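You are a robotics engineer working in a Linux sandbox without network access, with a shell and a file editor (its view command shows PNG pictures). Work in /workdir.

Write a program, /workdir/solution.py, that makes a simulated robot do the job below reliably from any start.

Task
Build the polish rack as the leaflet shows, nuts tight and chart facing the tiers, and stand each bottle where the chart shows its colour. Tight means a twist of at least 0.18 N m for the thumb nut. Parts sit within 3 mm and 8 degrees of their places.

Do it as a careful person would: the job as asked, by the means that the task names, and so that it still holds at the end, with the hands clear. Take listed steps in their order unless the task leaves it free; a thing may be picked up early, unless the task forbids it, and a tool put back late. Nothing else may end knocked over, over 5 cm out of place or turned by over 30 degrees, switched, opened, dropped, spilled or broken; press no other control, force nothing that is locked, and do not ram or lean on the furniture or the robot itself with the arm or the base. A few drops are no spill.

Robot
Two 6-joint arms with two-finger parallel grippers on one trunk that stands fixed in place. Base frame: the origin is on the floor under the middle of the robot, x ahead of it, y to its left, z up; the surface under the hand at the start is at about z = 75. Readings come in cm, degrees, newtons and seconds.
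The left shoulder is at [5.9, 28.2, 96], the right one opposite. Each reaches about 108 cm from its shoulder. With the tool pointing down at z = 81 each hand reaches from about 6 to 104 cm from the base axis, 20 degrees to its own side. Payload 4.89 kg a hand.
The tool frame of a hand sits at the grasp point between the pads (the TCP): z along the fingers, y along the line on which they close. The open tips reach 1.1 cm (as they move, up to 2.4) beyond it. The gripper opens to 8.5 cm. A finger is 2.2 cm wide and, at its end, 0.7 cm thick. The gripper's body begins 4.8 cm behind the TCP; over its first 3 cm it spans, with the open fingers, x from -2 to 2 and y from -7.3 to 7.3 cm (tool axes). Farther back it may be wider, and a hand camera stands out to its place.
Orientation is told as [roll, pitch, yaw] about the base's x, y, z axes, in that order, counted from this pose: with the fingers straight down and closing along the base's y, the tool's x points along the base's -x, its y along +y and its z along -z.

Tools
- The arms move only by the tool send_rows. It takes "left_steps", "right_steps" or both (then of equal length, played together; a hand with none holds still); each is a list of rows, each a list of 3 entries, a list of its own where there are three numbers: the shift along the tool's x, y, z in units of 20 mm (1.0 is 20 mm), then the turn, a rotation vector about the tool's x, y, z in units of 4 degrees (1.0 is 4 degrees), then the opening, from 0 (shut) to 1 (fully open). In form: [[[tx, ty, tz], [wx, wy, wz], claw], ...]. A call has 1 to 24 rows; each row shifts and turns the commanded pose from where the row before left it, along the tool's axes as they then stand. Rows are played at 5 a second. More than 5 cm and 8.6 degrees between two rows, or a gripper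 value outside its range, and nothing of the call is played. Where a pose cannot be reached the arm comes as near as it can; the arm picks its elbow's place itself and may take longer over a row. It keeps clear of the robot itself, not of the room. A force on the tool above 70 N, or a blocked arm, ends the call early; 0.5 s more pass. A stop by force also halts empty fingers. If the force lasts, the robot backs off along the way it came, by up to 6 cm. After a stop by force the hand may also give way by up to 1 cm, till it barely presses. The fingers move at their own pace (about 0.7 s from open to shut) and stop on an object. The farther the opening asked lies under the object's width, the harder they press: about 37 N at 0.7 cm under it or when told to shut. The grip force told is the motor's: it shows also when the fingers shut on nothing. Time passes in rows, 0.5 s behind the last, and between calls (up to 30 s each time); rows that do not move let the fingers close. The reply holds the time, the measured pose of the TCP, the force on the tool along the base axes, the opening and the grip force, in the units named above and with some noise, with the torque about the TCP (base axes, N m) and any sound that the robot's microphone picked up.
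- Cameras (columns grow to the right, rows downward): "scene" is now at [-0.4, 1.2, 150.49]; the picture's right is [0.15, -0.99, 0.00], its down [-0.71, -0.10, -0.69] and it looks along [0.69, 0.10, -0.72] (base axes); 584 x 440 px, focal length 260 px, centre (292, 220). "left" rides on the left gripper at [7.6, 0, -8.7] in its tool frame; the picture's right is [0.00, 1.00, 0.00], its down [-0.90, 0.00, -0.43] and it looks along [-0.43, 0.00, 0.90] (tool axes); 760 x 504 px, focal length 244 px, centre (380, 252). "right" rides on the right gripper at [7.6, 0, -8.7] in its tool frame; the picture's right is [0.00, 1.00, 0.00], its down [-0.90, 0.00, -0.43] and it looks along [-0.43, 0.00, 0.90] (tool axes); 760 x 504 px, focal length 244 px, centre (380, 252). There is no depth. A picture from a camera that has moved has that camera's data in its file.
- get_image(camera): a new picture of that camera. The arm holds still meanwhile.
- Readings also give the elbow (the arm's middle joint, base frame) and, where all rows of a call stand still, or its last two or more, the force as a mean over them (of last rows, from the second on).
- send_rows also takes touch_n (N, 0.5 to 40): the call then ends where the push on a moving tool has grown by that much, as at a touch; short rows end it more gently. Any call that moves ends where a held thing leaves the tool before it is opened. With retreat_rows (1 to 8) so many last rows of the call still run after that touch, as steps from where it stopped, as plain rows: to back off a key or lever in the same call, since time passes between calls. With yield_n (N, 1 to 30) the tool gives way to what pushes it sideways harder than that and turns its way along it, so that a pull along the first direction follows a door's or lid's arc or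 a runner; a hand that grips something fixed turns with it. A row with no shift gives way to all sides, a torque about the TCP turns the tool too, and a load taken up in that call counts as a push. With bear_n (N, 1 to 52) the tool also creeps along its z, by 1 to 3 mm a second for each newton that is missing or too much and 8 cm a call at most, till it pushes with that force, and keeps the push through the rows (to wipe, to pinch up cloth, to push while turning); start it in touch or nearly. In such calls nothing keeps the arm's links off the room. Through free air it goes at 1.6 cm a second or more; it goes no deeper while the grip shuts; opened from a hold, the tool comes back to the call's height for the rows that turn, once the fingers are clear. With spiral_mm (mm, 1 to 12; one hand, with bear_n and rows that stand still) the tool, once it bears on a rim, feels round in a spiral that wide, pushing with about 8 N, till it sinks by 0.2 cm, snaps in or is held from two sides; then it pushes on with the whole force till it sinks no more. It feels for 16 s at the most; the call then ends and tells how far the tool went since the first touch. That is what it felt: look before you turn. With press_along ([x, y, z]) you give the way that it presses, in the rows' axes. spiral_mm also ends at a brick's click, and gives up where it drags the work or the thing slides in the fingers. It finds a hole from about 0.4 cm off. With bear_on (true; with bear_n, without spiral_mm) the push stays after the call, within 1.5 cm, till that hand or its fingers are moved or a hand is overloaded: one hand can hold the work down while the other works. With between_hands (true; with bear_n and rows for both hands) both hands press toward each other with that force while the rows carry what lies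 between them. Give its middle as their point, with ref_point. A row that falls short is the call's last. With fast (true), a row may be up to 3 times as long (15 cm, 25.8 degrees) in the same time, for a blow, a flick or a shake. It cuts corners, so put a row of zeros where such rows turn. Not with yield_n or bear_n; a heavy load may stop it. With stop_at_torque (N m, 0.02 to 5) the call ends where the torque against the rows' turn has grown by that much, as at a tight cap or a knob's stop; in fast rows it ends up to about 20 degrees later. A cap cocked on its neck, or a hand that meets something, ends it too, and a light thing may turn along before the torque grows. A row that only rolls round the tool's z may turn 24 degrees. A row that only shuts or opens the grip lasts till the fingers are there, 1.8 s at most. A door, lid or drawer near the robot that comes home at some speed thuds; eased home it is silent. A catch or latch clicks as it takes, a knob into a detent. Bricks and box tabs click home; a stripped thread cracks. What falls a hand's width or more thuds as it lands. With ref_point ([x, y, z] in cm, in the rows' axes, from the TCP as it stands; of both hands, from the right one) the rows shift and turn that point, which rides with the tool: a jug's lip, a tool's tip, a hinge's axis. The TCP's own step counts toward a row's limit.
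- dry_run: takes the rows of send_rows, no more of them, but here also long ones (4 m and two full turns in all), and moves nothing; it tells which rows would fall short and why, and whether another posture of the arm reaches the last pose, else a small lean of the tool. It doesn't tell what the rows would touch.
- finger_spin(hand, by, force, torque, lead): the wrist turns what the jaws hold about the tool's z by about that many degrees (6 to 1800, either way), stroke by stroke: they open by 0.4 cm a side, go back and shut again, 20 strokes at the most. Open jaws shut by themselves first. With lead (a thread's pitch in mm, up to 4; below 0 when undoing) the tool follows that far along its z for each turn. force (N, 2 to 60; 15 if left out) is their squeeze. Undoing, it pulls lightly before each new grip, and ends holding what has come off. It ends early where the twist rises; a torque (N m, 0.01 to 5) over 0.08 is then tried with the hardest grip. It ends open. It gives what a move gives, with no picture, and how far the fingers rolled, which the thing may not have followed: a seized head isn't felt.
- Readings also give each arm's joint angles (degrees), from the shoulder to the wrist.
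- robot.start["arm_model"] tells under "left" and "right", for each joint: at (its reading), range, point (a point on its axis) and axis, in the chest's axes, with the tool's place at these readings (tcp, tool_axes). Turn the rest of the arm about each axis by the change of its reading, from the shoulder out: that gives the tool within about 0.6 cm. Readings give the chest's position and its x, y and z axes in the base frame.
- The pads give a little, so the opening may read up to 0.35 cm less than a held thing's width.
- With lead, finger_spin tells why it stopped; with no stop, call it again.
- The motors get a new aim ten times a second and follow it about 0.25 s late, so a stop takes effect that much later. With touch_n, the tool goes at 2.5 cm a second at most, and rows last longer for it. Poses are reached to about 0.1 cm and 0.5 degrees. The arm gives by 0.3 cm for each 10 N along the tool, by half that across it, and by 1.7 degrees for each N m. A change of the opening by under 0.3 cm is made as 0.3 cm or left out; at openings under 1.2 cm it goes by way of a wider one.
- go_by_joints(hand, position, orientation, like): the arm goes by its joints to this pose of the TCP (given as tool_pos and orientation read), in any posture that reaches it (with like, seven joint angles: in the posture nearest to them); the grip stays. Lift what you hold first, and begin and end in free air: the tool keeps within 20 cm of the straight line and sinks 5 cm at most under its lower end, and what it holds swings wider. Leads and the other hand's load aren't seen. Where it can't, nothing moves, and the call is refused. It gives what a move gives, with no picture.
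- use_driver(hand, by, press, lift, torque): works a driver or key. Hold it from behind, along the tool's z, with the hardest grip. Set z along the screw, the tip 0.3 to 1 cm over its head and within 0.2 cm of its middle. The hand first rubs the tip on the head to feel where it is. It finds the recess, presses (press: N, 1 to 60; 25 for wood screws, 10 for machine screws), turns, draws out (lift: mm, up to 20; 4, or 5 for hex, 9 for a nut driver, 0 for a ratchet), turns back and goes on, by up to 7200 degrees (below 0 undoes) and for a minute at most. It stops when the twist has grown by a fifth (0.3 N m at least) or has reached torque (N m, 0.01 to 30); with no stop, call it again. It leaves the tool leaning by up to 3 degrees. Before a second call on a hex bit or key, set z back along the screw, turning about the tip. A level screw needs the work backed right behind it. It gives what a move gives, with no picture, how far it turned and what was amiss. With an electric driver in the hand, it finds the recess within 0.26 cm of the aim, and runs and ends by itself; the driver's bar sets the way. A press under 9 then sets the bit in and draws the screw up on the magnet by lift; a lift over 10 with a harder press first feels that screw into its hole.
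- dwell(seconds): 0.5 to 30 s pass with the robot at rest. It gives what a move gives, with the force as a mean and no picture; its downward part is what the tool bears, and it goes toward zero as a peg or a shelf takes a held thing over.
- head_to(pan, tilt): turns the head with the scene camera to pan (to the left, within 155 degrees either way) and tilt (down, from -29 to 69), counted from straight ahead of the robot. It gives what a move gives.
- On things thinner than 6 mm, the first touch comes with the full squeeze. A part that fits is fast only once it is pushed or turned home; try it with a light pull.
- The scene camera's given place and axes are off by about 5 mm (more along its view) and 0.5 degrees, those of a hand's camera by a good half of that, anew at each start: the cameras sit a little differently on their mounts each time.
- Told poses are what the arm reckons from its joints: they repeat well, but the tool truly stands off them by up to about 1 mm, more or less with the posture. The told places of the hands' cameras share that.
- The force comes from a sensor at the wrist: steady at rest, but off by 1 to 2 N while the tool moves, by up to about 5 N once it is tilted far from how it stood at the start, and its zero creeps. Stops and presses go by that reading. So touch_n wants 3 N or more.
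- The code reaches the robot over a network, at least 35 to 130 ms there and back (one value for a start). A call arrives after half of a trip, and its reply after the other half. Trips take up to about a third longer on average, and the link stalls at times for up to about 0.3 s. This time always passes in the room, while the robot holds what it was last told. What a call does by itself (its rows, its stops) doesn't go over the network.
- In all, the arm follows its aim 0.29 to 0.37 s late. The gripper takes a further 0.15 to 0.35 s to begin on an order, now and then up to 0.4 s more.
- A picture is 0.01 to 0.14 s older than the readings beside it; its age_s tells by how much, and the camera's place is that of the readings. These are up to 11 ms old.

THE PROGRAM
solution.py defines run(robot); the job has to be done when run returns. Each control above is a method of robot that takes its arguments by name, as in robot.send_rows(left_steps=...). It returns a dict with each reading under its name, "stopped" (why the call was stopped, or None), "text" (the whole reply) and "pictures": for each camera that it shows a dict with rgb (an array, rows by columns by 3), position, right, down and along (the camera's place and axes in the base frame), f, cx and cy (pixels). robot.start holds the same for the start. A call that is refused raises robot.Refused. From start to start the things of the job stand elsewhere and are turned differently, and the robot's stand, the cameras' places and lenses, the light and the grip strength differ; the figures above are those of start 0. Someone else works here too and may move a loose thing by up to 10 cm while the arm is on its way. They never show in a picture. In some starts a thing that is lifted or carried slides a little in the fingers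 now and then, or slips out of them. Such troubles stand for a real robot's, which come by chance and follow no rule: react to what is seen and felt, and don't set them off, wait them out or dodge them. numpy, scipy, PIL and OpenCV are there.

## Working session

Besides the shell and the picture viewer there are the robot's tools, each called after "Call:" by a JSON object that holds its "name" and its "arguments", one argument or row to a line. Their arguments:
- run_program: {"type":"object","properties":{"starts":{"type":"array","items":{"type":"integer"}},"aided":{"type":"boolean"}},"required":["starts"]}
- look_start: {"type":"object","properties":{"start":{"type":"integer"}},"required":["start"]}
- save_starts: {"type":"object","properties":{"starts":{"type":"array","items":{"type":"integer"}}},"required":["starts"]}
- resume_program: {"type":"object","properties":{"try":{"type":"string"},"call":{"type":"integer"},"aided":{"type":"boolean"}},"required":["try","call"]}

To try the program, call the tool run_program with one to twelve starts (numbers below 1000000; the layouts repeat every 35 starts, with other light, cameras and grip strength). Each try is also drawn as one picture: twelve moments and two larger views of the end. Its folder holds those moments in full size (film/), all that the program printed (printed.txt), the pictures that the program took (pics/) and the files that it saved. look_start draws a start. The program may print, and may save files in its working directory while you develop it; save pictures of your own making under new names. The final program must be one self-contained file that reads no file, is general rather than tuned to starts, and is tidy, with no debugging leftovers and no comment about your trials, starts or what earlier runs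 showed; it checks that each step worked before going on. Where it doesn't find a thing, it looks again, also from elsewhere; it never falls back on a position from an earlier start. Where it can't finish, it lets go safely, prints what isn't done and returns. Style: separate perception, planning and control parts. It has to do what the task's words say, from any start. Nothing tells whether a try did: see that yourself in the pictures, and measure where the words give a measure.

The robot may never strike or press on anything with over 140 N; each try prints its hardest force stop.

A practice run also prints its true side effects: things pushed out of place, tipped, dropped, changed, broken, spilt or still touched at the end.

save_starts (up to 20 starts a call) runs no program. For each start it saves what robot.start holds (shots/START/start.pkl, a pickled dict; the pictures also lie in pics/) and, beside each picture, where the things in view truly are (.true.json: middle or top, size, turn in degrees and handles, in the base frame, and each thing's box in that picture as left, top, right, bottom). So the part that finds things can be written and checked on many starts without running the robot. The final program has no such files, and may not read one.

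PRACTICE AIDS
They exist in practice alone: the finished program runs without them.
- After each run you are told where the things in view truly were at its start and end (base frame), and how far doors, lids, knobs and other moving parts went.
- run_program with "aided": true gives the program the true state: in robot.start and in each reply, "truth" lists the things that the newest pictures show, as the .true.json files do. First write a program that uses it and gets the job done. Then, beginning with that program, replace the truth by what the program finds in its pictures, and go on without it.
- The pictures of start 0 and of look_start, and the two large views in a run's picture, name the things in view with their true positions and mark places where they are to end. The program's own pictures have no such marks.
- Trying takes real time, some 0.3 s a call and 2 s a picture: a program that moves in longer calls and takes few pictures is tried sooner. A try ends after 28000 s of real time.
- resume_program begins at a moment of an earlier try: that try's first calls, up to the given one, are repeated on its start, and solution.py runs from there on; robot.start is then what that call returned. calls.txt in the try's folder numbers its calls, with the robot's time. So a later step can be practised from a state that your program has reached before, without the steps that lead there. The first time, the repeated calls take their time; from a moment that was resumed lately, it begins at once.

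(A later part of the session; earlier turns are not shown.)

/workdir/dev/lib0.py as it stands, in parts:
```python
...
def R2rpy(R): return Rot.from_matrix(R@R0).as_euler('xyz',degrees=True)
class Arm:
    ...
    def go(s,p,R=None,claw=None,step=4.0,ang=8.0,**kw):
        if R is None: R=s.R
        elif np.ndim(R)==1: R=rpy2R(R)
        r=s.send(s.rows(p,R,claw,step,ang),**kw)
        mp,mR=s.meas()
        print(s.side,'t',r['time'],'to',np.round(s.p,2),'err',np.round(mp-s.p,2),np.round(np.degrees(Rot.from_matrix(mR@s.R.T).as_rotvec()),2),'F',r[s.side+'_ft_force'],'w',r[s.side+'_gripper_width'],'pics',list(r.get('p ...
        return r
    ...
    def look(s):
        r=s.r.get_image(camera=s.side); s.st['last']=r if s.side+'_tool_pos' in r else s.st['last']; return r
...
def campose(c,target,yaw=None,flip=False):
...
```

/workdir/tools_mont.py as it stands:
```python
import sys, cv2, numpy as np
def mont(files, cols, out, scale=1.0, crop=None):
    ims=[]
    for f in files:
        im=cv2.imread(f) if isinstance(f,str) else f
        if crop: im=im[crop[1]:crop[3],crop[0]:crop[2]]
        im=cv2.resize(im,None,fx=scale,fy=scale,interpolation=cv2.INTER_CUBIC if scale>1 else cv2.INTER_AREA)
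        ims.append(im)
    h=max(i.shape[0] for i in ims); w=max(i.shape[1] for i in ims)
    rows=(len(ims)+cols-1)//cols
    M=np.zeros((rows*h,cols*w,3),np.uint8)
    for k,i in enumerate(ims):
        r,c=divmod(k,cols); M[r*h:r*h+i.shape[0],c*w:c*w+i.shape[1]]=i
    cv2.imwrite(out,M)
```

Call:
{"name": "run_program", "arguments": {
  "starts": [0],
  "aided": true
}}

```text
start 0: the program ran to its end; ended at 43 s after 35 calls; force stops 0; side effects: none; picture: runs/003_start0/film.png
truly, at the start (base frame, cm): slotted rack base middle [62.8, 10.5, 75.8], turned -91.0 degrees; stepped side middle [67.0, 53.1, 84.4], turned -94.0 degrees; stepped side middle [66.7, 48.6, 84.4], turned -94.0 degrees; bottle tier middle [66.3, 42.7, 76.9], turned -5.0 degrees; bottle tier middle [65.8, 35.4, 76.9], turned -4.0 degrees; bottle tier middle [65.3, 28.1, 76.9], turned -3.0 degrees; gel polish bottle middle [57.9, -24.7, 79.5], turned -156.0 degrees; gel polish bottle middle [56.4, -7.5, 79.5], turned -132.0 degrees; gel polish bottle middle [71.6, -11.2, 79.5], turned -141.0 degrees; gel polish bottle middle [57.2, -18.5, 79.5], turned -172.0 degrees; gel polish bottle middle [69.5, -4.9, 79.5], turned -23.0 degrees; gel polish bottle middle [61.5, -12.7, 79.5], turned -98.0 degrees; gel polish bottle middle [52.4, -12.9, 79.5], turned 59.0 degrees; gel polish bottle middle [68.1, -18.9, 79.5], turned -74.0 degrees; gel polish bottle middle [61.5, -6.5, 79.5], turned -110.0 degrees; colour chart middle [61.5, -30.7, 81.1], turned 180.0 degrees
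truly, at the end (base frame, cm): slotted rack base middle [62.8, 10.5, 75.8], turned -91.0 degrees; stepped side middle [67.0, 53.1, 84.4], turned -94.0 degrees; stepped side middle [66.7, 48.6, 84.4], turned -94.0 degrees; bottle tier middle [66.3, 42.7, 76.9], turned -5.0 degrees; bottle tier middle [65.8, 35.4, 76.9], turned -4.0 degrees; bottle tier middle [65.3, 28.1, 76.9], turned -3.0 degrees; gel polish bottle middle [57.9, -24.7, 79.5], turned -156.0 degrees; gel polish bottle middle [56.4, -7.5, 79.5], turned -132.0 degrees; gel polish bottle middle [71.6, -11.2, 79.5], turned -141.0 degrees; gel polish bottle middle [57.2, -18.5, 79.5], turned -172.0 degrees; gel polish bottle middle [69.5, -4.9, 79.5], turned -23.0 degrees; gel polish bottle middle [61.5, -12.7, 79.5], turned -98.0 degrees; gel polish bottle middle [52.4, -12.9, 79.5], turned 59.0 degrees; gel polish bottle middle [68.1, -18.9, 79.5], turned -74.0 degrees; gel polish bottle middle [61.5, -6.5, 79.5], turned -110.0 degrees; colour chart middle [61.5, -30.7, 81.1], turned 180.0 degrees
02 -0.03 -0.03] [ 0.1  -0.1  -0.03] F [-0.2, 0.4, -0.5] w 8.53 pics []
right t 10.6 to [76. -3. 96.] err [-0.06  0.01 -0.01] [ 0.05 -0.   -0.11] F [-1.0, 0.8, -0.7] w 8.53 pics []
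right t 13.2 to [ 70. -10. 104.] err [0.05 0.04 0.01] [ 0.15 -0.1   0.13] F [0.2, 0.3, -0.4] w 8.53 pics []
right t 14.9 to [ 62. -14. 100.] err [ 0.03  0.04 -0.03] [ 0.2 -0.2  0. ] F [1.5, -0.5, -0.8] w 8.53 pics []
left t 16.5 to [ 60.  40. 104.] err [0.   0.01 0.04] [-0.1  0.  -0.1] F [0.5, -0.1, 0.2] w 8.53 pics []
left t 18.4 to [64. 35. 88.] err [-0.04  0.    0.03] [ 0.1  0.1 -0.1] F [-0.1, -0.1, 0.4] w 8.53 pics []
left t 20.3 to [ 64.  35. 105.] err [-0.01  0.02  0.03] [-0.  -0.1 -0.1] F [0.3, 0.3, -0.4] w 8.53 pics []
left t 23.4 to [ 66.  38. 100.] err [-0.06  0.05 -0.04] [-0.2  0.1 -0. ] F [-0.1, 0.2, 0.5] w 8.53 pics []
left t 24.7 to [66. 38. 92.] err [ 0.05  0.03 -0.02] [-0.2  0.1 -0.1] F [0.4, 0.3, 0.2] w 8.53 pics []
left t 26.5 to [ 66.  38. 105.] err [-0.05  0.04  0.03] [-0.2  0.  -0.1] F [-0.2, 0.6, -0.7] w 8.53 pics []
left t 29.7 to [ 64.  12. 105.] err [ 0.04  0.01 -0.01] [ 0.3  0.1 -0.2] F [-0.3, 0.9, -0.2] w 8.53 pics []
left t 31.4 to [64. 12. 88.] err [ 0.01 -0.04 -0.05] [ 0.2  0.1 -0.1] F [0.2, 0.2, 0.5] w 8.53 pics []
left t 33.3 to [ 64.  12. 105.] err [ 0.04 -0.01  0.01] [0.2 0.  0. ] F [0.1, 0.4, -0.2] w 8.53 pics []
left t 35.1 to [ 60.  30. 105.] err [-0.03  0.01  0.02] [ 0.   0.  -0.1] F [-0.5, 0.1, 0.2] w 8.53 pics []
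right t 38.2 to [ 61. -18. 100.] err [ 0.09  0.06 -0.04] [ 0.2 -0.1 -0.1] F [0.4, 0.2, 0.1] w 8.53 pics []
right t 40.0 to [ 61. -22.  88.] err [ 0.1  -0.01 -0.03] [ 0.3  0.  -0. ] F [0.2, -0.2, 0.2] w 8.53 pics []
right t 41.4 to [ 61. -22. 100.] err [ 0.06 -0.01 -0.05] [ 0.2 -0.1 -0. ] F [0.6, -0.4, -0.5] w 8.53 pics []
time: 42.7
left_tool_pos: [59.99, 29.97, 105.01]
left_orientation: [0.2, 0.1, -0.1]
left_ft_force: [0.2, 0.3, 0.1]
left_ft_torque: [-0.04, 0.02, 0.0]
left_gripper_width: 8.53
left_grip_force: 0.0
left_joint angles: [-1.4, 7.5, 0.0, 95.6, 103.1, 90.2, -1.4]
left_elbow: [11.6, 41.4, 138.1]
right_tool_pos: [61.08, -22.0, 99.92]
right_orientation: [0.1, 0.2, -90.0]
right_ft_force: [0.4, -0.2, -0.5]
right_ft_torque: [0.02, 0.05, -0.01]
right_gripper_width: 8.53
right_grip_force: 0.0
right_joint angles: [6.6, 13.7, 0.0, 95.9, 109.7, 89.8, 96.6]
right_elbow: [15.89, -40.1, 137.31]
chest position: [-0.01, 0.0, 95.98]
chest axes: [[1.0, 0.0, 0.0], [0.0, 1.0, 0.0], [0.0, 0.0, 1.0]]
head pan, tilt: [0.0, 45.0] dict_keys([])
```

```bash
cd /workdir; ls runs/003_start0 runs/003_start0/pics runs/003_start0/film; head -c 2500 runs/003_start0/printed.txt; head -5 runs/003_start0/calls.txt | cut -c1-300
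```

```text
runs/003_start0:
calls.txt
film
film.png
pics
printed.txt
solution.py

runs/003_start0/film:
00_0s.png
01_5s.png
02_5s.png
03_11s.png
04_16s.png
05_23s.png
06_23s.png
07_30s.png
08_35s.png
09_41s.png
10_41s.png
11_43s.png

runs/003_start0/pics:
000_left.json
000_left.png
000_right.json
000_right.png
000_scene.json
000_scene.png
002_right.json
002_right.png
004_right.json
004_right.png
007_right.json
007_right.png
009_right.json
009_right.png
011_right.json
011_right.png
014_right.json
014_right.png
019_left.json
019_left.png
021_left.json
021_left.png
025_left.json
025_left.png
027_left.json
027_left.png
032_left.json
032_left.png
037_right.json
037_right.png
039_right.json
039_right.png
right t 1.3 to [ 55. -14. 105.] err [-0.05  0.05 -0.02] [-0.2  0.1  0. ] F [0.8, -0.7, -0.1] w 8.53 pics []
time: 1.3
left_tool_pos: [57.12, 28.02, 104.77]
left_orientation: [0.0, 0.0, -0.1]
left_ft_force: [-0.4, -0.1, 0.2]
left_ft_torque: [0.02, -0.06, 0.01]
left_gripper_width: 8.53
left_grip_force: 0.1
left_joint angles: [0.7, 4.3, 0.0, 99.5, 103.9, 90.0, 0.6]
left_elbow: [9.2, 41.3, 138.39]
right_tool_pos: [54.95, -13.95, 104.98]
right_orientation: [-0.2, 0.1, 0.0]
right_ft_force: [0.8, -0.7, -0.1]
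right_ft_torque: [0.08, 0.11, -0.02]
right_gripper_width: 8.53
right_grip_force: 0.0
right_joint angles: [16.1, 9.0, 0.0, 93.9, 102.8, 90.1, 16.1]
right_elbow: [12.21, -39.49, 138.02]
right joints allow a turn about the tool's z of: [160.0, -190.0]
chest position: [-0.01, 0.01, 95.98]
chest axes: [[1.0, 0.0001, 0.0], [-0.0001, 1.0, 0.0], [0.0, 0.0, 1.0]]
head pan, tilt: [8.4, 46.1]
dict_keys(['stopped', 'text', 'time', 'left_tool_pos', 'left_orientation', 'left_ft_force', 'left_ft_torque', 'left_gripper_width', 'left_grip_force', 'left_joint angles', 'left_elbow', 'right_tool_pos', 'right_orientation', 'right_ft_force', 'right_ft_torque', 'right_gripper_width', 'right_grip_force', 'right_joint angles', 'right_elbow', "right joints allow a turn about the tool's z of", 'chest position', 'chest axes', 'head pan, tilt', 'truth', 'pictures'])
taken
dict_keys(['stopped', 'text', 'taken', 'truth', 'pictures'])
right t 3.2 to [ 62. -14. 100.] err [ 0.05 -0.02 -0.01] [ 0.23 -0.   -0.01] F [-0.5, 0.9, 0.1] w 8.53 pics []
right t 5.1 to [ 77.  -3. 104.] err [0.   0.04 0.  ] [0.1  0.2  0.07] F [-0.7, 0.6, -1.0] w 8.53 pics []
right t 7.0 to [ 77. -20. 104.] err [ 0.01 -0.04 -0.02] [ 0.15 -0.    0.06] F [-1.2, 0.9, -0.8] w 8.53 pics []
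right t 8.6 to [ 76. -20.  96.] err [ 0.02 -0.03 -0.03] [ 0.1  -0.1  -0.03] F [-0.2, 0.4, -0.5] w 8.53 pics []
right t 10.6 to [76. -3. 96.] err [-0.06  0.01 -0.01] [ 0.05 -0.   -0.11] F [-1.0, 0.8, -0.7] w 8.53 pics []
right t 13.2 to [ 70. -10. 104.] err [0.05 0.04 0.01] [ 0.15 -0.1   0.13] F [0.2, 0.3, -0.4] w 8.53 pics []
right t 14.9 to [ 62. -14. 100.] err [ 0.03  0.04 -0.03] [ 0.2 -0.2  0. ] F [1.5, -0.5, -0.8] w 8.53 pics []
left t 16.5 to [ 60.  40. 104.] err [0.   0.01 0.04] [-0.1  0.  -0.1] F [0.5, -0.1, 0.2] w 8.53 pics []
left t 18.4 to [64. 35. 88.] err [-0.04  0.    0.03] [ 0.1  0.1 -0.1] F [-0.1, -0.1, 0.4] w 8.53 pics []
left t 20.3 to [ 64.  35. 105.] err [-0.01  0.02  0.03] [-0.  -0.1 -0.1] F [0.3, 0.3, -0.4] w 8.53 pics 1 1.3 s send_rows
2 1.5 s get_image
3 3.2 s send_rows
4 3.4 s get_image
5 5.1 s send_rows
```

```bash
cd /workdir; python3 -c "
from tools_mont import *
d='runs/003_start0/pics/'
ims=[cv2.imread(d+f'{i}_right.png')[::-1,::-1][120:504,100:660] for i in ['007','009','014','011']]
mont(ims,2,'tmp/m.png',1.7)
"
```

```text
(no output)
```

View /workdir/tmp/m.png

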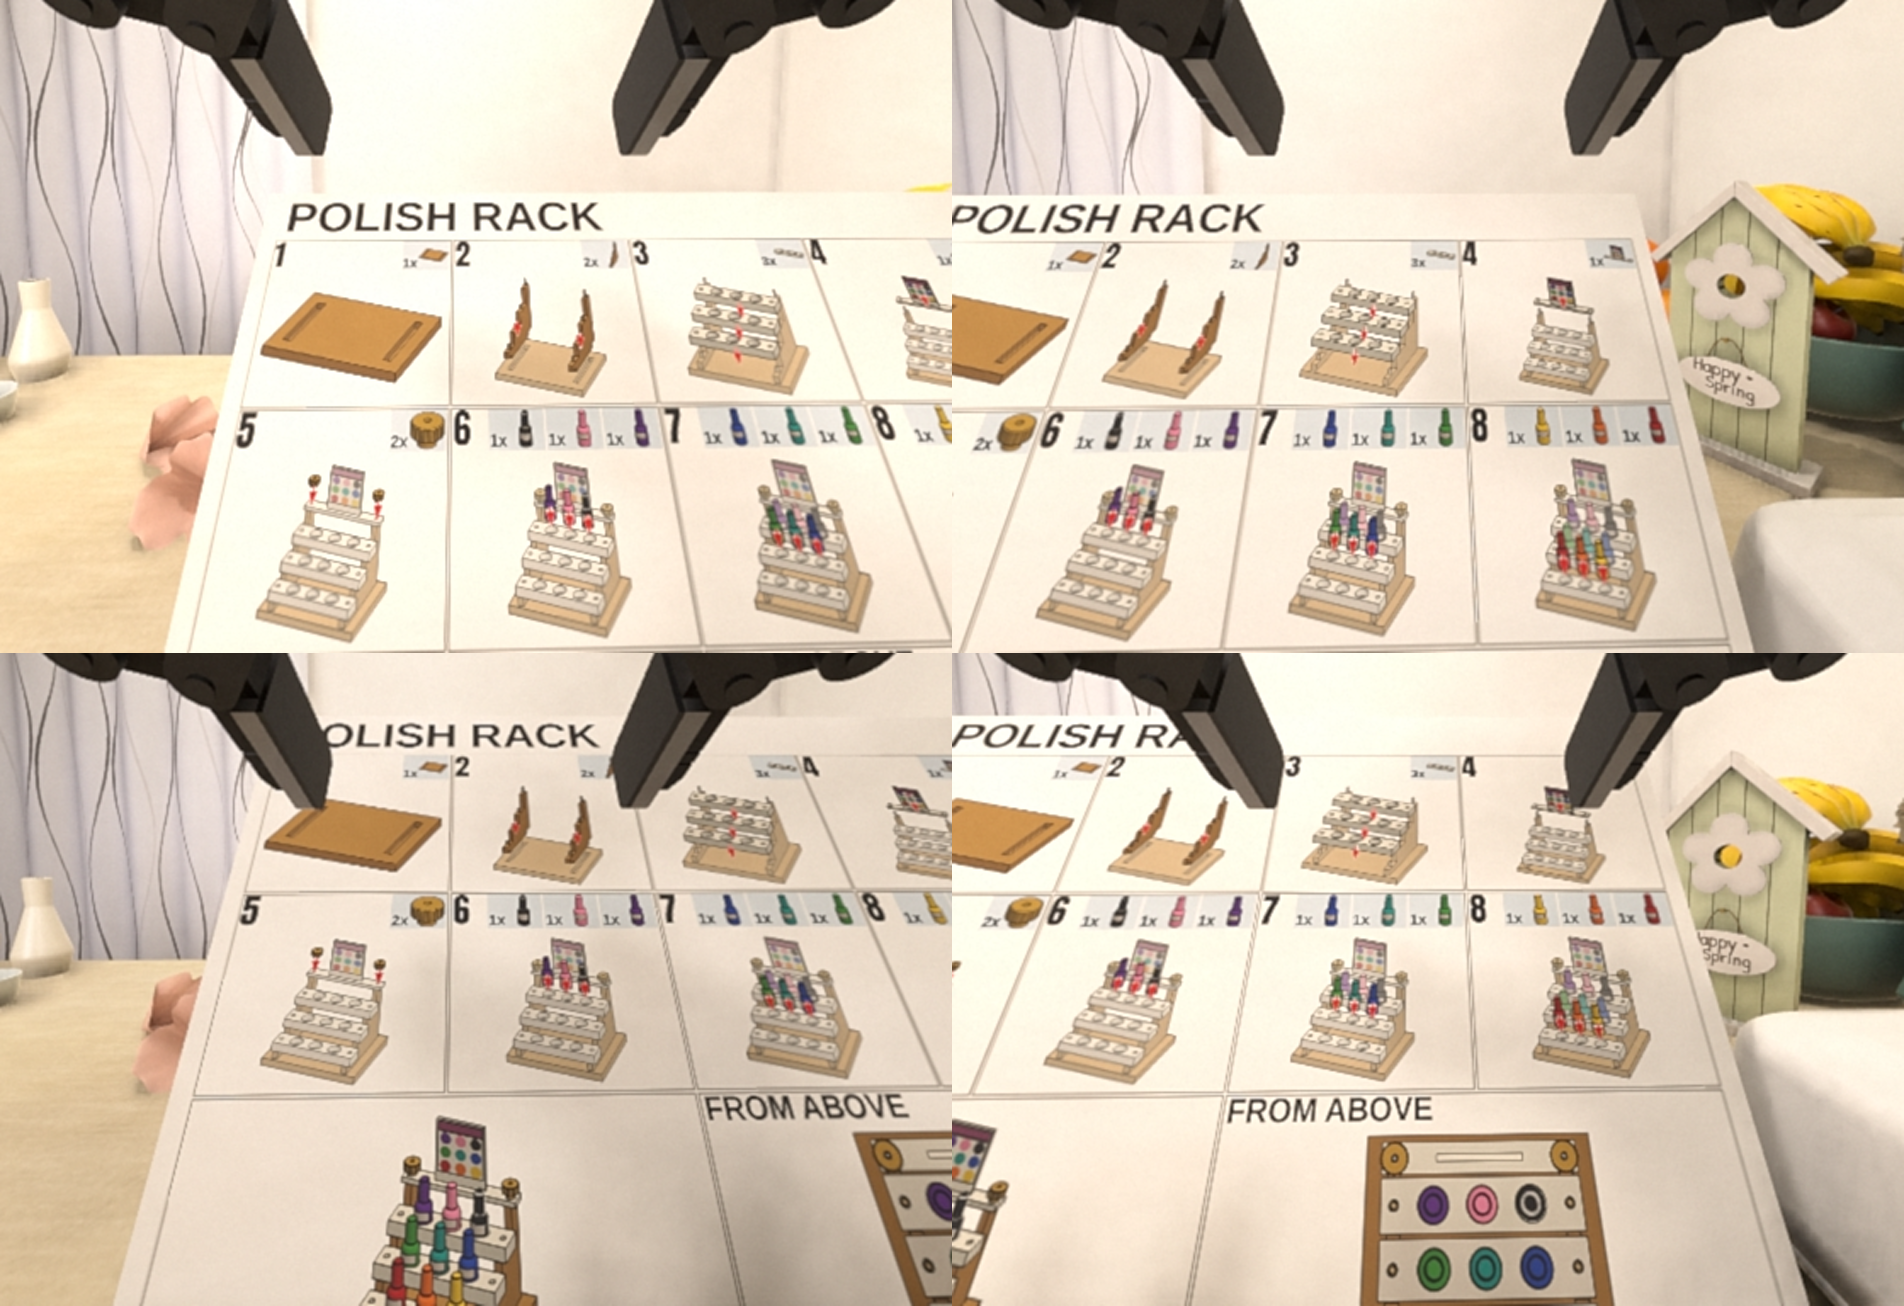

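```bash
cd /workdir; python3 -c "
from tools_mont import *
d='runs/003_start0/pics/'
ims=[cv2.imread(d+f'{i}.png')[0:420] for i in ['021_left','027_left','032_left','039_right']]
mont(ims,2,'tmp/m.png',1.3)
"
```

```text
(no output)
```

View /workdir/tmp/m.png

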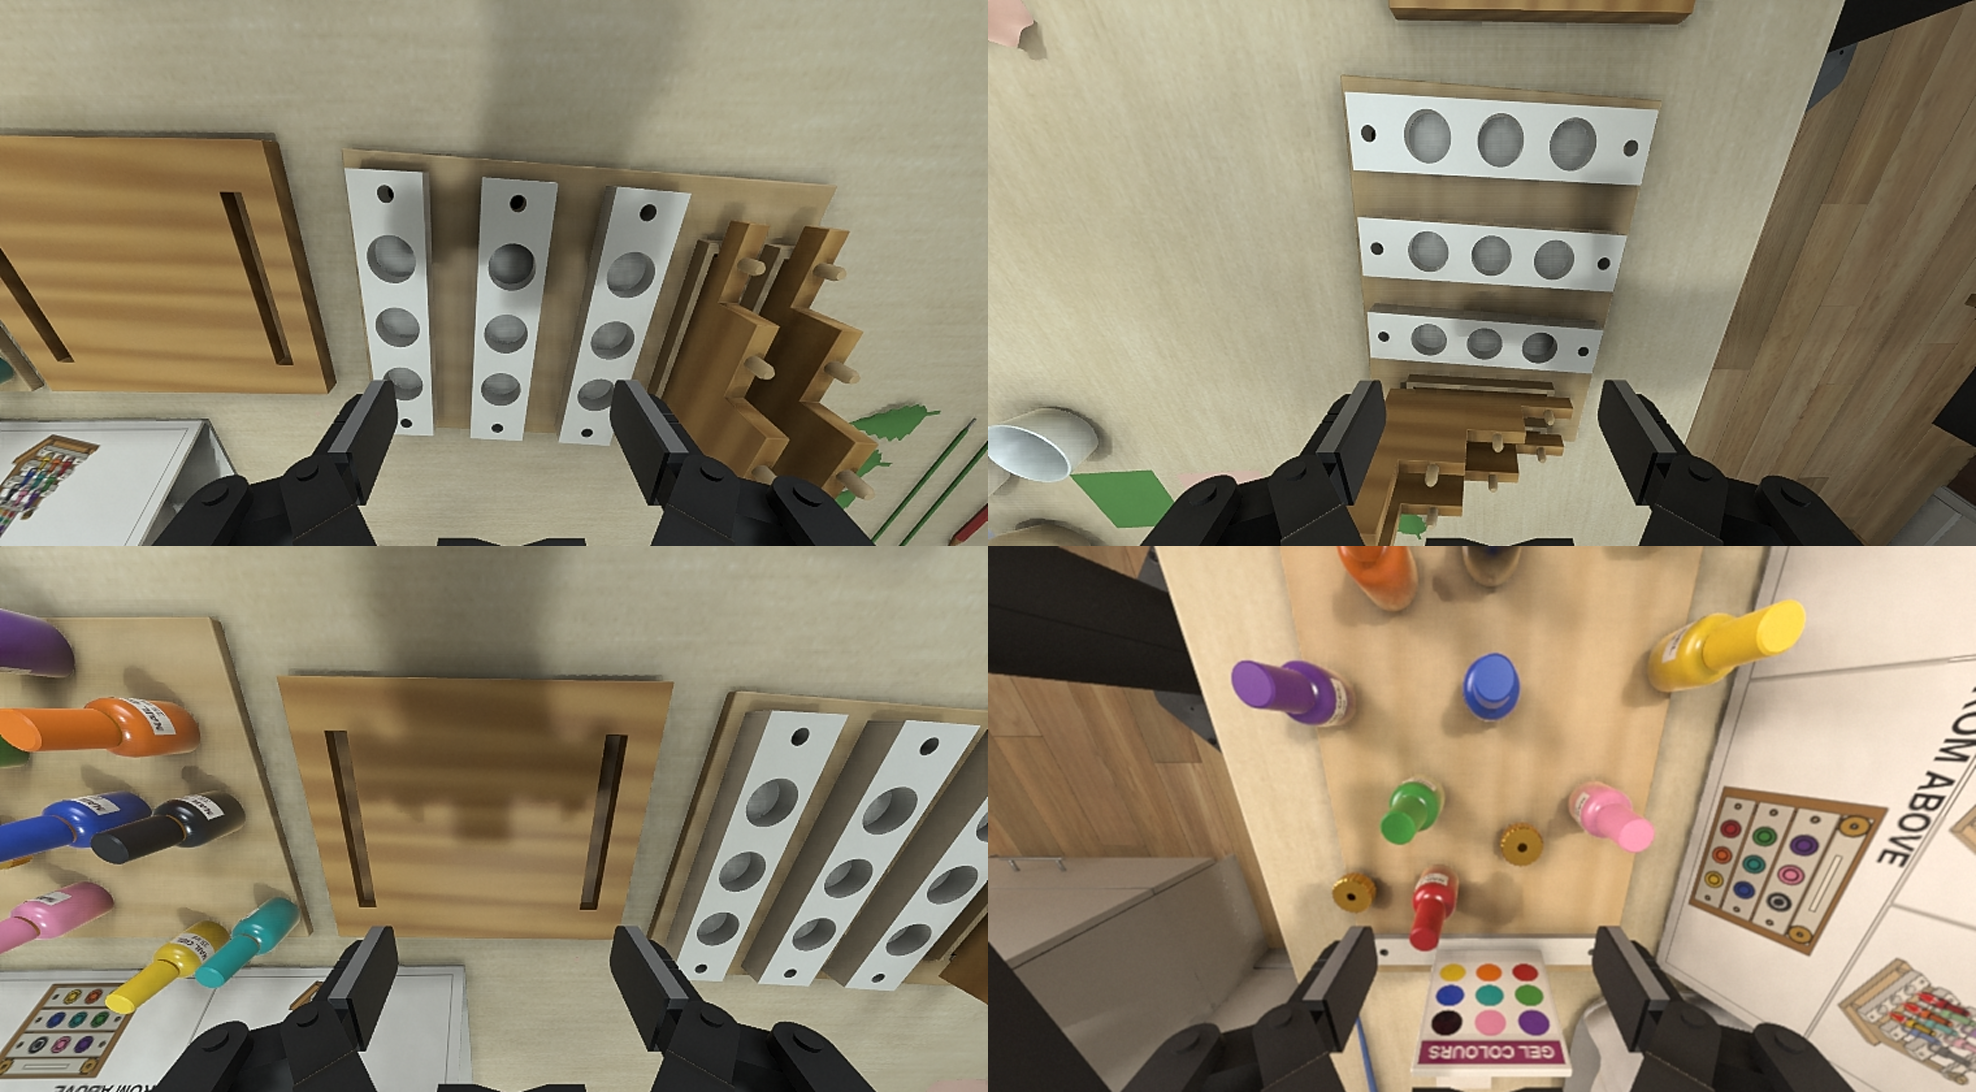

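```bash
cd /workdir; cat > dev/e2.py <<'E'
def run(robot):
    st={'last':robot.start}
    L=Arm(robot,'left',st); R=Arm(robot,'right',st)
    R.go([50,-35,110],[0,0,0])
    L.go([66,30,105],[0,0,90])
    # sides from -y
    for c,t in [([67,26,92],[67,49,88]),([67,31,100],[67,49,92]),([60,31,96],[64,49,88]),([74,31,96],[70,49,88])]:
        p,Q=campose(c,t,yaw=90); print(p,R2rpy(Q)); L.go(p,Q); L.look()
    L.go([66,35,108],[0,0,90])
    L.go([66,45,108],[0,0,0])
    for p in ([70,51,104],[76,51,100],[82,51,99]):
        L.go(p,[0,0,0]); L.look()
    L.go([66,51,104],[0,0,0])
    L.go([58,51,100],[0,-30,0]); L.look()
    L.go([55,51,90],[0,-30,0]); L.look()
    L.go([55,40,108],[0,0,0])
    L.go([63,10,105],[0,0,0])
    for p in ([70,18.5,88],[70,18.5,83]):
        L.go(p,[0,0,0]); L.look()
    L.go([63,10,105],[0,0,0]); L.go([60,35,105],[0,0,0])
    R.go([61,-20,105],[0,0,-90])
    for c,t in [([61,-16,92],[61,-30,84]),([54,-18,92],[54,-30,80])]:
        p,Q=campose(c,t,yaw=-90); print(p,R2rpy(Q)); R.go(p,Q); R.look()
    R.go([61,-25,105],[0,0,-90])
    R.go([61,-38,95],[0,0,-90]); R.look()
    R.go([53,-32,85],[0,0,-90]); R.look()
    R.go([53,-32,100],[0,0,-90])
E
cat dev/lib0.py dev/e2.py > solution.py
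python3 - <<'E'
exec(open('/workdir/dev/lib0.py').read())
for c,t,y in [([67,26,92],[67,49,88],90),([67,31,100],[67,49,92],90),([60,31,96],[64,49,88],90),([74,31,96],[70,49,88],90),([61,-16,92],[61,-30,84],-90),([54,-18,92],[54,-30,80],-90)]:
    p,Q=campose(c,t,yaw=y); print(p.round(1),R2rpy(Q).round())
E
```

```text
[67.  37.5 93.2] [  0. -55.  90.]
[67.  42.4 98.3] [  0. -41.  90.]
[62.2 42.2 94.4] [ -6. -41.  84.]
[71.8 42.2 94.4] [  6. -41.  96.]
[ 61.  -27.2  89.2] [ -0. -35. -90.]
[ 54.  -28.1  86.3] [  0. -20. -90.]
```

Call:
{"name": "look_start", "arguments": {
  "start": 1
}}

```text
time: 0.0
left_tool_pos: [57.06, 23.43, 105.4]
left_orientation: [0.0, 0.0, 0.0]
left_ft_force: [0.0, 0.0, 0.0]
left_ft_torque: [0.0, 0.0, 0.0]
left_gripper_width: 8.52
left_grip_force: 0.0
left_joint angles: [5.7, 5.9, 0.0, 96.8, 102.8, 90.0, 5.7]
left_elbow: [10.31, 40.89, 138.3]
right_tool_pos: [62.89, -24.7, 105.75]
right_orientation: [0.0, 0.0, -0.1]
right_ft_force: [0.0, 0.0, 0.0]
right_ft_torque: [0.0, 0.0, 0.0]
right_gripper_width: 8.52
right_grip_force: 0.0
right_joint angles: [3.9, 12.9, 0.0, 88.1, 101.0, 90.0, 4.0]
right_elbow: [15.4, -40.7, 137.41]
chest position: [0.01, -0.0, 96.01]
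chest axes: [[1.0, -0.0002, 0.0], [0.0002, 1.0, 0.0], [0.0, 0.0, 1.0]]
head pan, tilt: [5.6, 50.6]
pictures: runs/004_start1/pics/000_scene.png, runs/004_start1/pics/000_right.png, runs/004_start1/pics/000_left.png
```

```bash
cd /workdir; sed -i 's/R.go(\[53,-32,85\]/R.go([50,-36,100]);R.go([50,-36,84]/; s/R.go(\[53,-32,100\]/R.go([50,-36,100]/; s/(\[54,-18,92\],\[54,-30,80\])/([54,-18,94],[54,-30,82])/' dev/e2.py; cat dev/lib0.py dev/e2.py > solution.py
```

```text
(no output)
```

Call:
{"name": "run_program", "arguments": {
  "starts": [0],
  "aided": true
}}

```text
start 0: the program ran to its end; ended at 55 s after 43 calls; force stops 0; side effects: none; picture: runs/005_start0/film.png
truly, at the start (base frame, cm): slotted rack base middle [62.8, 10.5, 75.8], turned -91.0 degrees; stepped side middle [67.0, 53.1, 84.4], turned -94.0 degrees; stepped side middle [66.7, 48.6, 84.4], turned -94.0 degrees; bottle tier middle [66.3, 42.7, 76.9], turned -5.0 degrees; bottle tier middle [65.8, 35.4, 76.9], turned -4.0 degrees; bottle tier middle [65.3, 28.1, 76.9], turned -3.0 degrees; gel polish bottle middle [57.9, -24.7, 79.5], turned -156.0 degrees; gel polish bottle middle [56.4, -7.5, 79.5], turned -132.0 degrees; gel polish bottle middle [71.6, -11.2, 79.5], turned -141.0 degrees; gel polish bottle middle [57.2, -18.5, 79.5], turned -172.0 degrees; gel polish bottle middle [69.5, -4.9, 79.5], turned -23.0 degrees; gel polish bottle middle [61.5, -12.7, 79.5], turned -98.0 degrees; gel polish bottle middle [52.4, -12.9, 79.5], turned 59.0 degrees; gel polish bottle middle [68.1, -18.9, 79.5], turned -74.0 degrees; gel polish bottle middle [61.5, -6.5, 79.5], turned -110.0 degrees; colour chart middle [61.5, -30.7, 81.1], turned 180.0 degrees
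truly, at the end (base frame, cm): slotted rack base middle [62.8, 10.5, 75.8], turned -91.0 degrees; stepped side middle [67.0, 53.1, 84.4], turned -94.0 degrees; stepped side middle [66.7, 48.6, 84.4], turned -94.0 degrees; bottle tier middle [66.3, 42.7, 76.9], turned -5.0 degrees; bottle tier middle [65.8, 35.4, 76.9], turned -4.0 degrees; bottle tier middle [65.3, 28.1, 76.9], turned -3.0 degrees; gel polish bottle middle [57.9, -24.7, 79.5], turned -156.0 degrees; gel polish bottle middle [56.4, -7.5, 79.5], turned -132.0 degrees; gel polish bottle middle [71.6, -11.2, 79.5], turned -141.0 degrees; gel polish bottle middle [57.2, -18.5, 79.5], turned -172.0 degrees; gel polish bottle middle [69.5, -4.9, 79.5], turned -23.0 degrees; gel polish bottle middle [61.5, -12.7, 79.5], turned -98.0 degrees; gel polish bottle middle [52.4, -12.9, 79.5], turned 59.0 degrees; gel polish bottle middle [68.1, -18.9, 79.5], turned -74.0 degrees; gel polish bottle middle [61.5, -6.5, 79.5], turned -110.0 degrees; colour chart middle [61.5, -30.7, 81.1], turned 180.0 degrees
0.03  0.05  0.08] [ 0.2 -0.   0. ] F [-0.2, 0.2, -0.5] w 8.53 pics []
left t 18.3 to [ 66.  45. 108.] err [-0.09  0.05  0.05] [-0.1  0.1  0.2] F [-0.2, 0.4, -0.4] w 8.53 pics []
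left t 19.6 to [ 70.  51. 104.] err [-0.1   0.08  0.04] [-0.2  0.2  0.3] F [-0.2, 0.2, -0.3] w 8.53 pics []
left t 20.9 to [ 76.  51. 100.] err [-0.05  0.05  0.12] [-0.   0.2  0.3] F [-0.3, -0.3, 0.0] w 8.53 pics []
left t 22.4 to [82. 51. 99.] err [-0.05  0.09  0.  ] [-0.1  0.2  0.3] F [-0.4, 0.2, 0.0] w 8.53 pics []
left t 25.1 to [ 66.  51. 104.] err [-0.09  0.06  0.05] [-0.1  0.1  0.3] F [-0.1, 0.2, 0.3] w 8.53 pics []
left t 26.7 to [ 58.  51. 100.] err [-0.03  0.    0.08] [ 0.09 -0.2   0.15] F [-0.3, 0.6, -1.1] w 8.53 pics []
left t 28.2 to [55. 51. 90.] err [-0.03  0.    0.06] [ 0.09 -0.1   0.15] F [0.0, 0.6, -0.5] w 8.53 pics []
left t 30.3 to [ 55.  40. 108.] err [-0.01  0.01  0.04] [0.1 0.  0. ] F [0.3, 0.4, -0.1] w 8.53 pics []
left t 32.6 to [ 63.  10. 105.] err [-0.03 -0.02 -0.04] [ 0.1  0.2 -0. ] F [0.1, 0.7, 0.1] w 8.53 pics []
left t 34.6 to [70.  18.5 88. ] err [ 0.03  0.1  -0.04] [-0.1  0.2 -0.1] F [0.0, 0.3, 0.2] w 8.53 pics []
left t 35.9 to [70.  18.5 83. ] err [ 0.06  0.09 -0.01] [0.  0.1 0. ] F [0.0, 0.7, -0.1] w 8.53 pics []
left t 38.2 to [ 63.  10. 105.] err [0.03 0.1  0.05] [0. 0. 0.] F [0.0, 0.2, -0.1] w 8.53 pics []
left t 40.4 to [ 60.  35. 105.] err [ 0.    0.13 -0.05] [-0.2  0.   0. ] F [-0.2, 0.3, -0.3] w 8.53 pics []
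right t 43.6 to [ 61. -20. 105.] err [ 0.03  0.04 -0.12] [ 0.1  0.1 -0.1] F [0.9, -0.6, -0.3] w 8.53 pics []
[ 61.         -27.20529744  89.19085257] [-1.27222187e-14 -3.47868468e+01 -9.00000000e+01]
right t 45.5 to [ 61.   -27.21  89.19] err [ 0.01  0.03 -0.02] [ 0.09 -0.08 -0.04] F [0.7, 0.5, 1.6] w 8.53 pics []
[ 54.         -28.07132999  88.34152739] [  0.         -19.53172813 -90.        ]
right t 46.8 to [ 54.   -28.07  88.34] err [-0.01  0.04 -0.05] [ 0.03 -0.09  0.03] F [1.9, -0.3, 0.7] w 8.53 pics []
right t 48.6 to [ 61. -25. 105.] err [ 0.03  0.03 -0.06] [-0.   0.1  0.2] F [0.2, -0.3, -0.5] w 8.53 pics []
right t 50.4 to [ 61. -38.  95.] err [ 0.03  0.   -0.09] [0.1 0.1 0.2] F [0.4, -0.2, -0.1] w 8.53 pics []
right t 52.1 to [ 50. -36. 100.] err [-0.01  0.03 -0.07] [0.  0.  0.2] F [0.4, -0.9, -0.5] w 8.53 pics []
right t 53.6 to [ 50. -36.  84.] err [ 0.   -0.01 -0.06] [-0.   0.2  0.2] F [0.6, -0.9, -0.2] w 8.53 pics []
right t 55.3 to [ 50. -36. 100.] err [-0.01  0.02 -0.04] [0.  0.  0.2] F [0.8, -0.3, -0.3] w 8.53 pics []
```

View /workdir/runs/004_start1/pics/000_left.png

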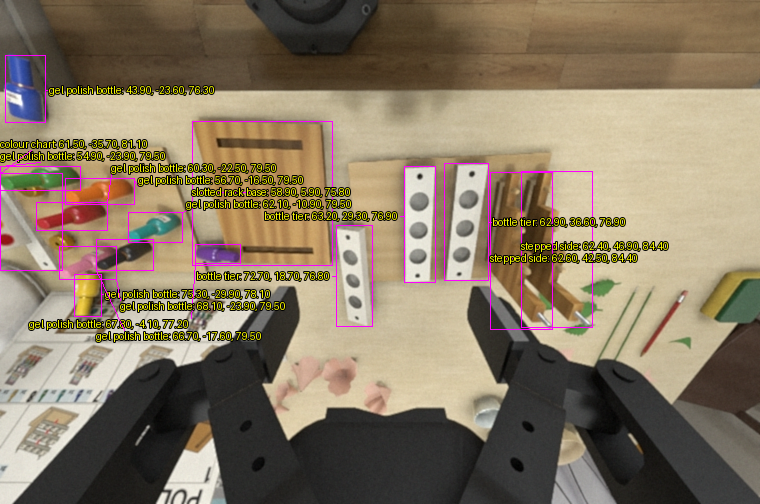

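```bash
cd /workdir; ls runs/005_start0/pics | grep png | tr '\n' ' '; python3 -c "
from tools_mont import *
import glob
fs=sorted(glob.glob('runs/005_start0/pics/*_left.png'))[1:]
ims=[cv2.imread(fs[i])[::-1,::-1][84:,130:630] for i in [0,1,5,6,7,8]]
mont(ims,3,'tmp/m.png',1.3)
"
```

```text
000_left.png 000_right.png 000_scene.png 005_left.png 007_left.png 009_left.png 012_left.png 017_left.png 019_left.png 021_left.png 025_left.png 027_left.png 032_left.png 035_left.png 041_right.png 043_right.png 047_right.png 051_right.png 
```

View /workdir/tmp/m.png

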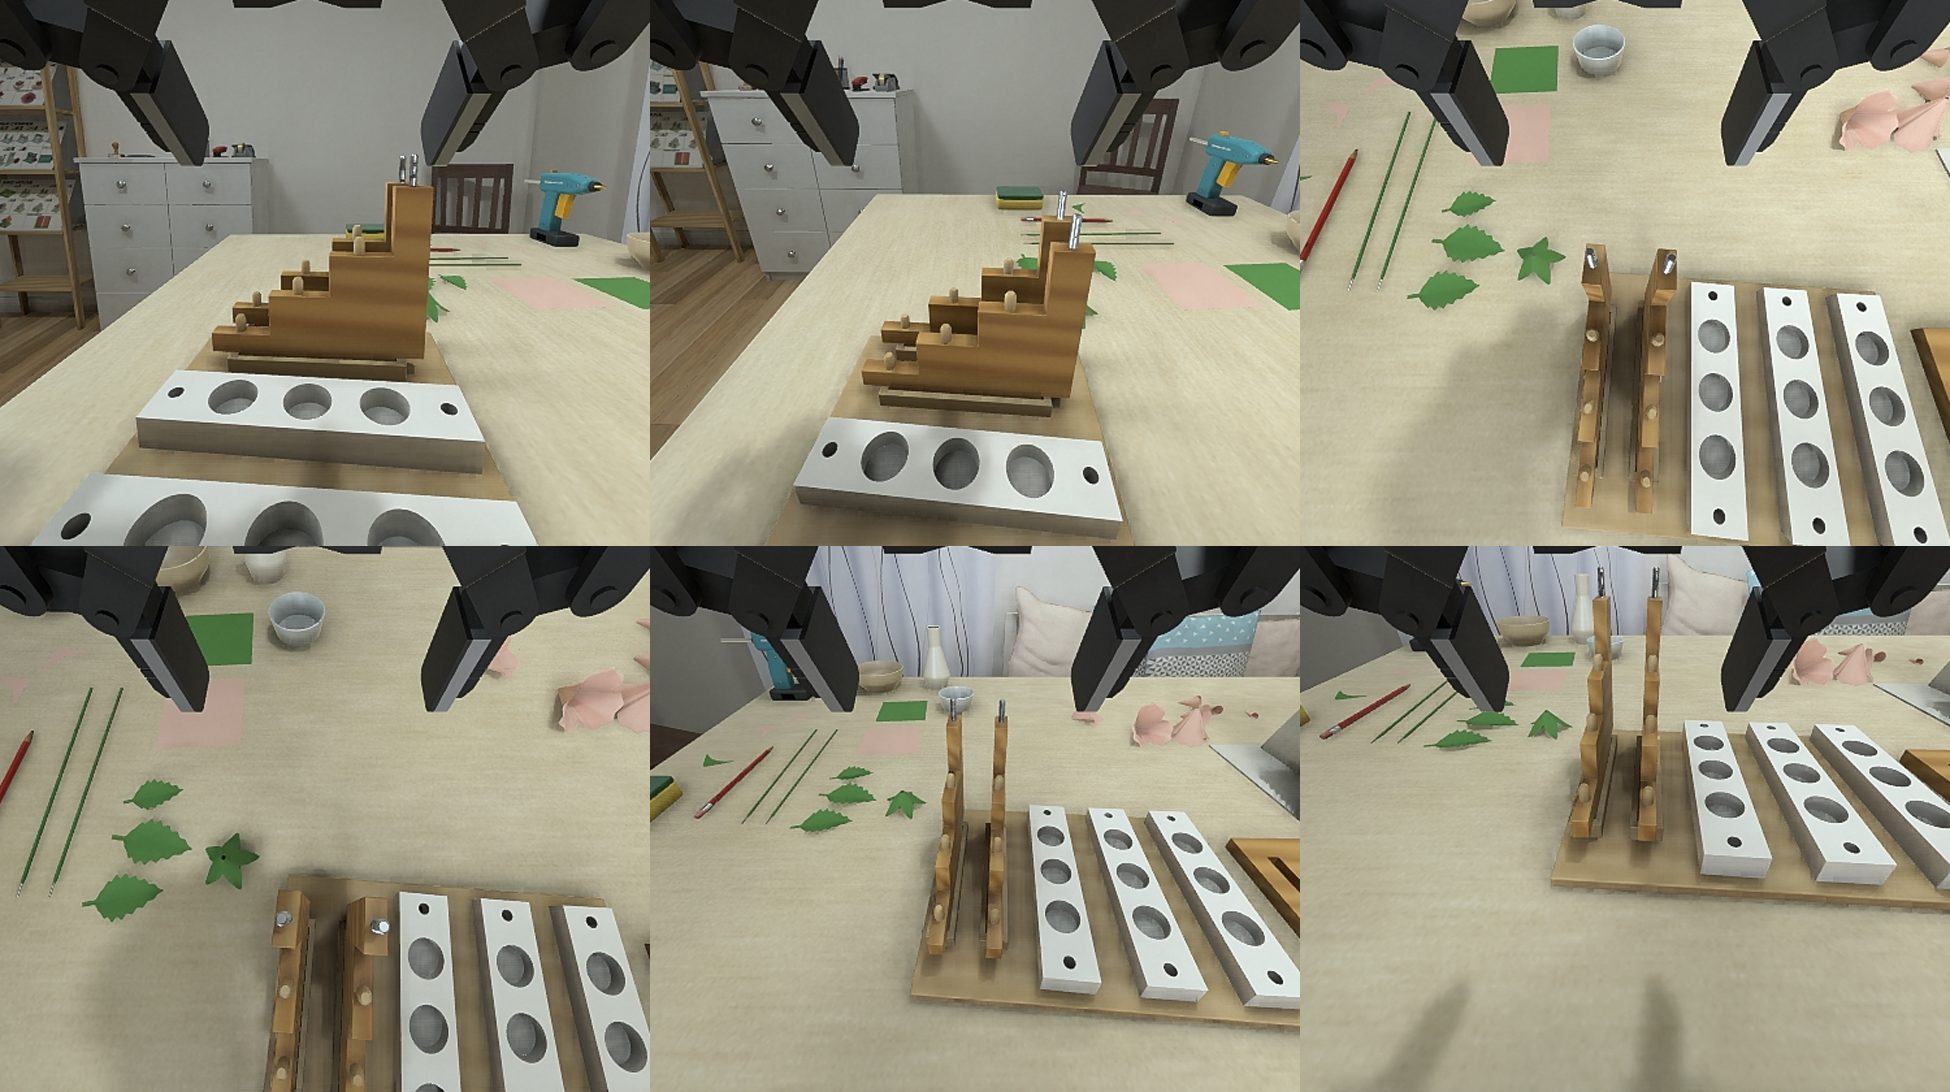

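```bash
cd /workdir; cat > tools_v.py <<'E'
import json, cv2, numpy as np, glob, pickle
from tools_mont import mont
def load(f):
    d=json.load(open(f[:-4]+'.json'))
    for k in ('position','right','down','along'): d[k]=np.array(d[k],float)
    d['bgr']=cv2.imread(f); d['rgb']=d['bgr'][...,::-1].copy(); return d
def proj(d,P):
    Q=np.asarray(P,float)-d['position']; z=Q@d['along']
    return np.stack([d['cx']+d['f']*(Q@d['right'])/z, d['cy']+d['f']*(Q@d['down'])/z],-1)
def rect(d,o,ex,ey,xr,yr,ppc=50,grid=1.0,off=-0.5):
    xs=np.arange(xr[0],xr[1],1/ppc); ys=np.arange(yr[1],yr[0],-1/ppc)
    P=np.array(o)+xs[None,:,None]*np.array(ex)+ys[:,None,None]*np.array(ey)
    uv=(proj(d,P)+off).astype(np.float32)
    im=cv2.remap(d['bgr'],uv[...,0],uv[...,1],cv2.INTER_CUBIC)
    if grid:
        ov=im.copy()
        for x in np.arange(np.ceil(xr[0]),xr[1],grid):
            u=int(round((x-xr[0])*ppc)); cv2.line(ov,(u,0),(u,im.shape[0]),(255,255,0),1)
        for y in np.arange(np.ceil(yr[0]),yr[1],grid):
            v=int(round((yr[1]-y)*ppc)); cv2.line(ov,(0,v),(im.shape[1],v),(255,255,0),1)
        im=cv2.addWeighted(im,0.7,ov,0.3,0)
        for x in np.arange(np.ceil(xr[0]),xr[1],grid):
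            cv2.putText(im,'%g'%x,(int((x-xr[0])*ppc)+2,12),0,0.4,(0,0,255),1)
        for y in np.arange(np.ceil(yr[0]),yr[1],grid):
            cv2.putText(im,'%g'%y,(2,int((yr[1]-y)*ppc)-2),0,0.4,(0,0,255),1)
    return im
def dirv(a): return np.array([np.cos(np.radians(a)),np.sin(np.radians(a)),0])
E
python3 - <<'E'
from tools_v import *
d=load('runs/005_start0/pics/005_left.png')
ex=dirv(-4); n=dirv(86)
a=rect(d,np.array([66.7,48.6,0])-0.6*n,ex,[0,0,1],(-9,9),(75,94),50)
d=load('runs/005_start0/pics/007_left.png')
b=rect(d,np.array([66.7,48.6,0])-0.0*n,ex,[0,0,1],(-9,9),(75,94),50)
mont([a,b],2,'tmp/m.png')
E
```

```text
(no output)
```

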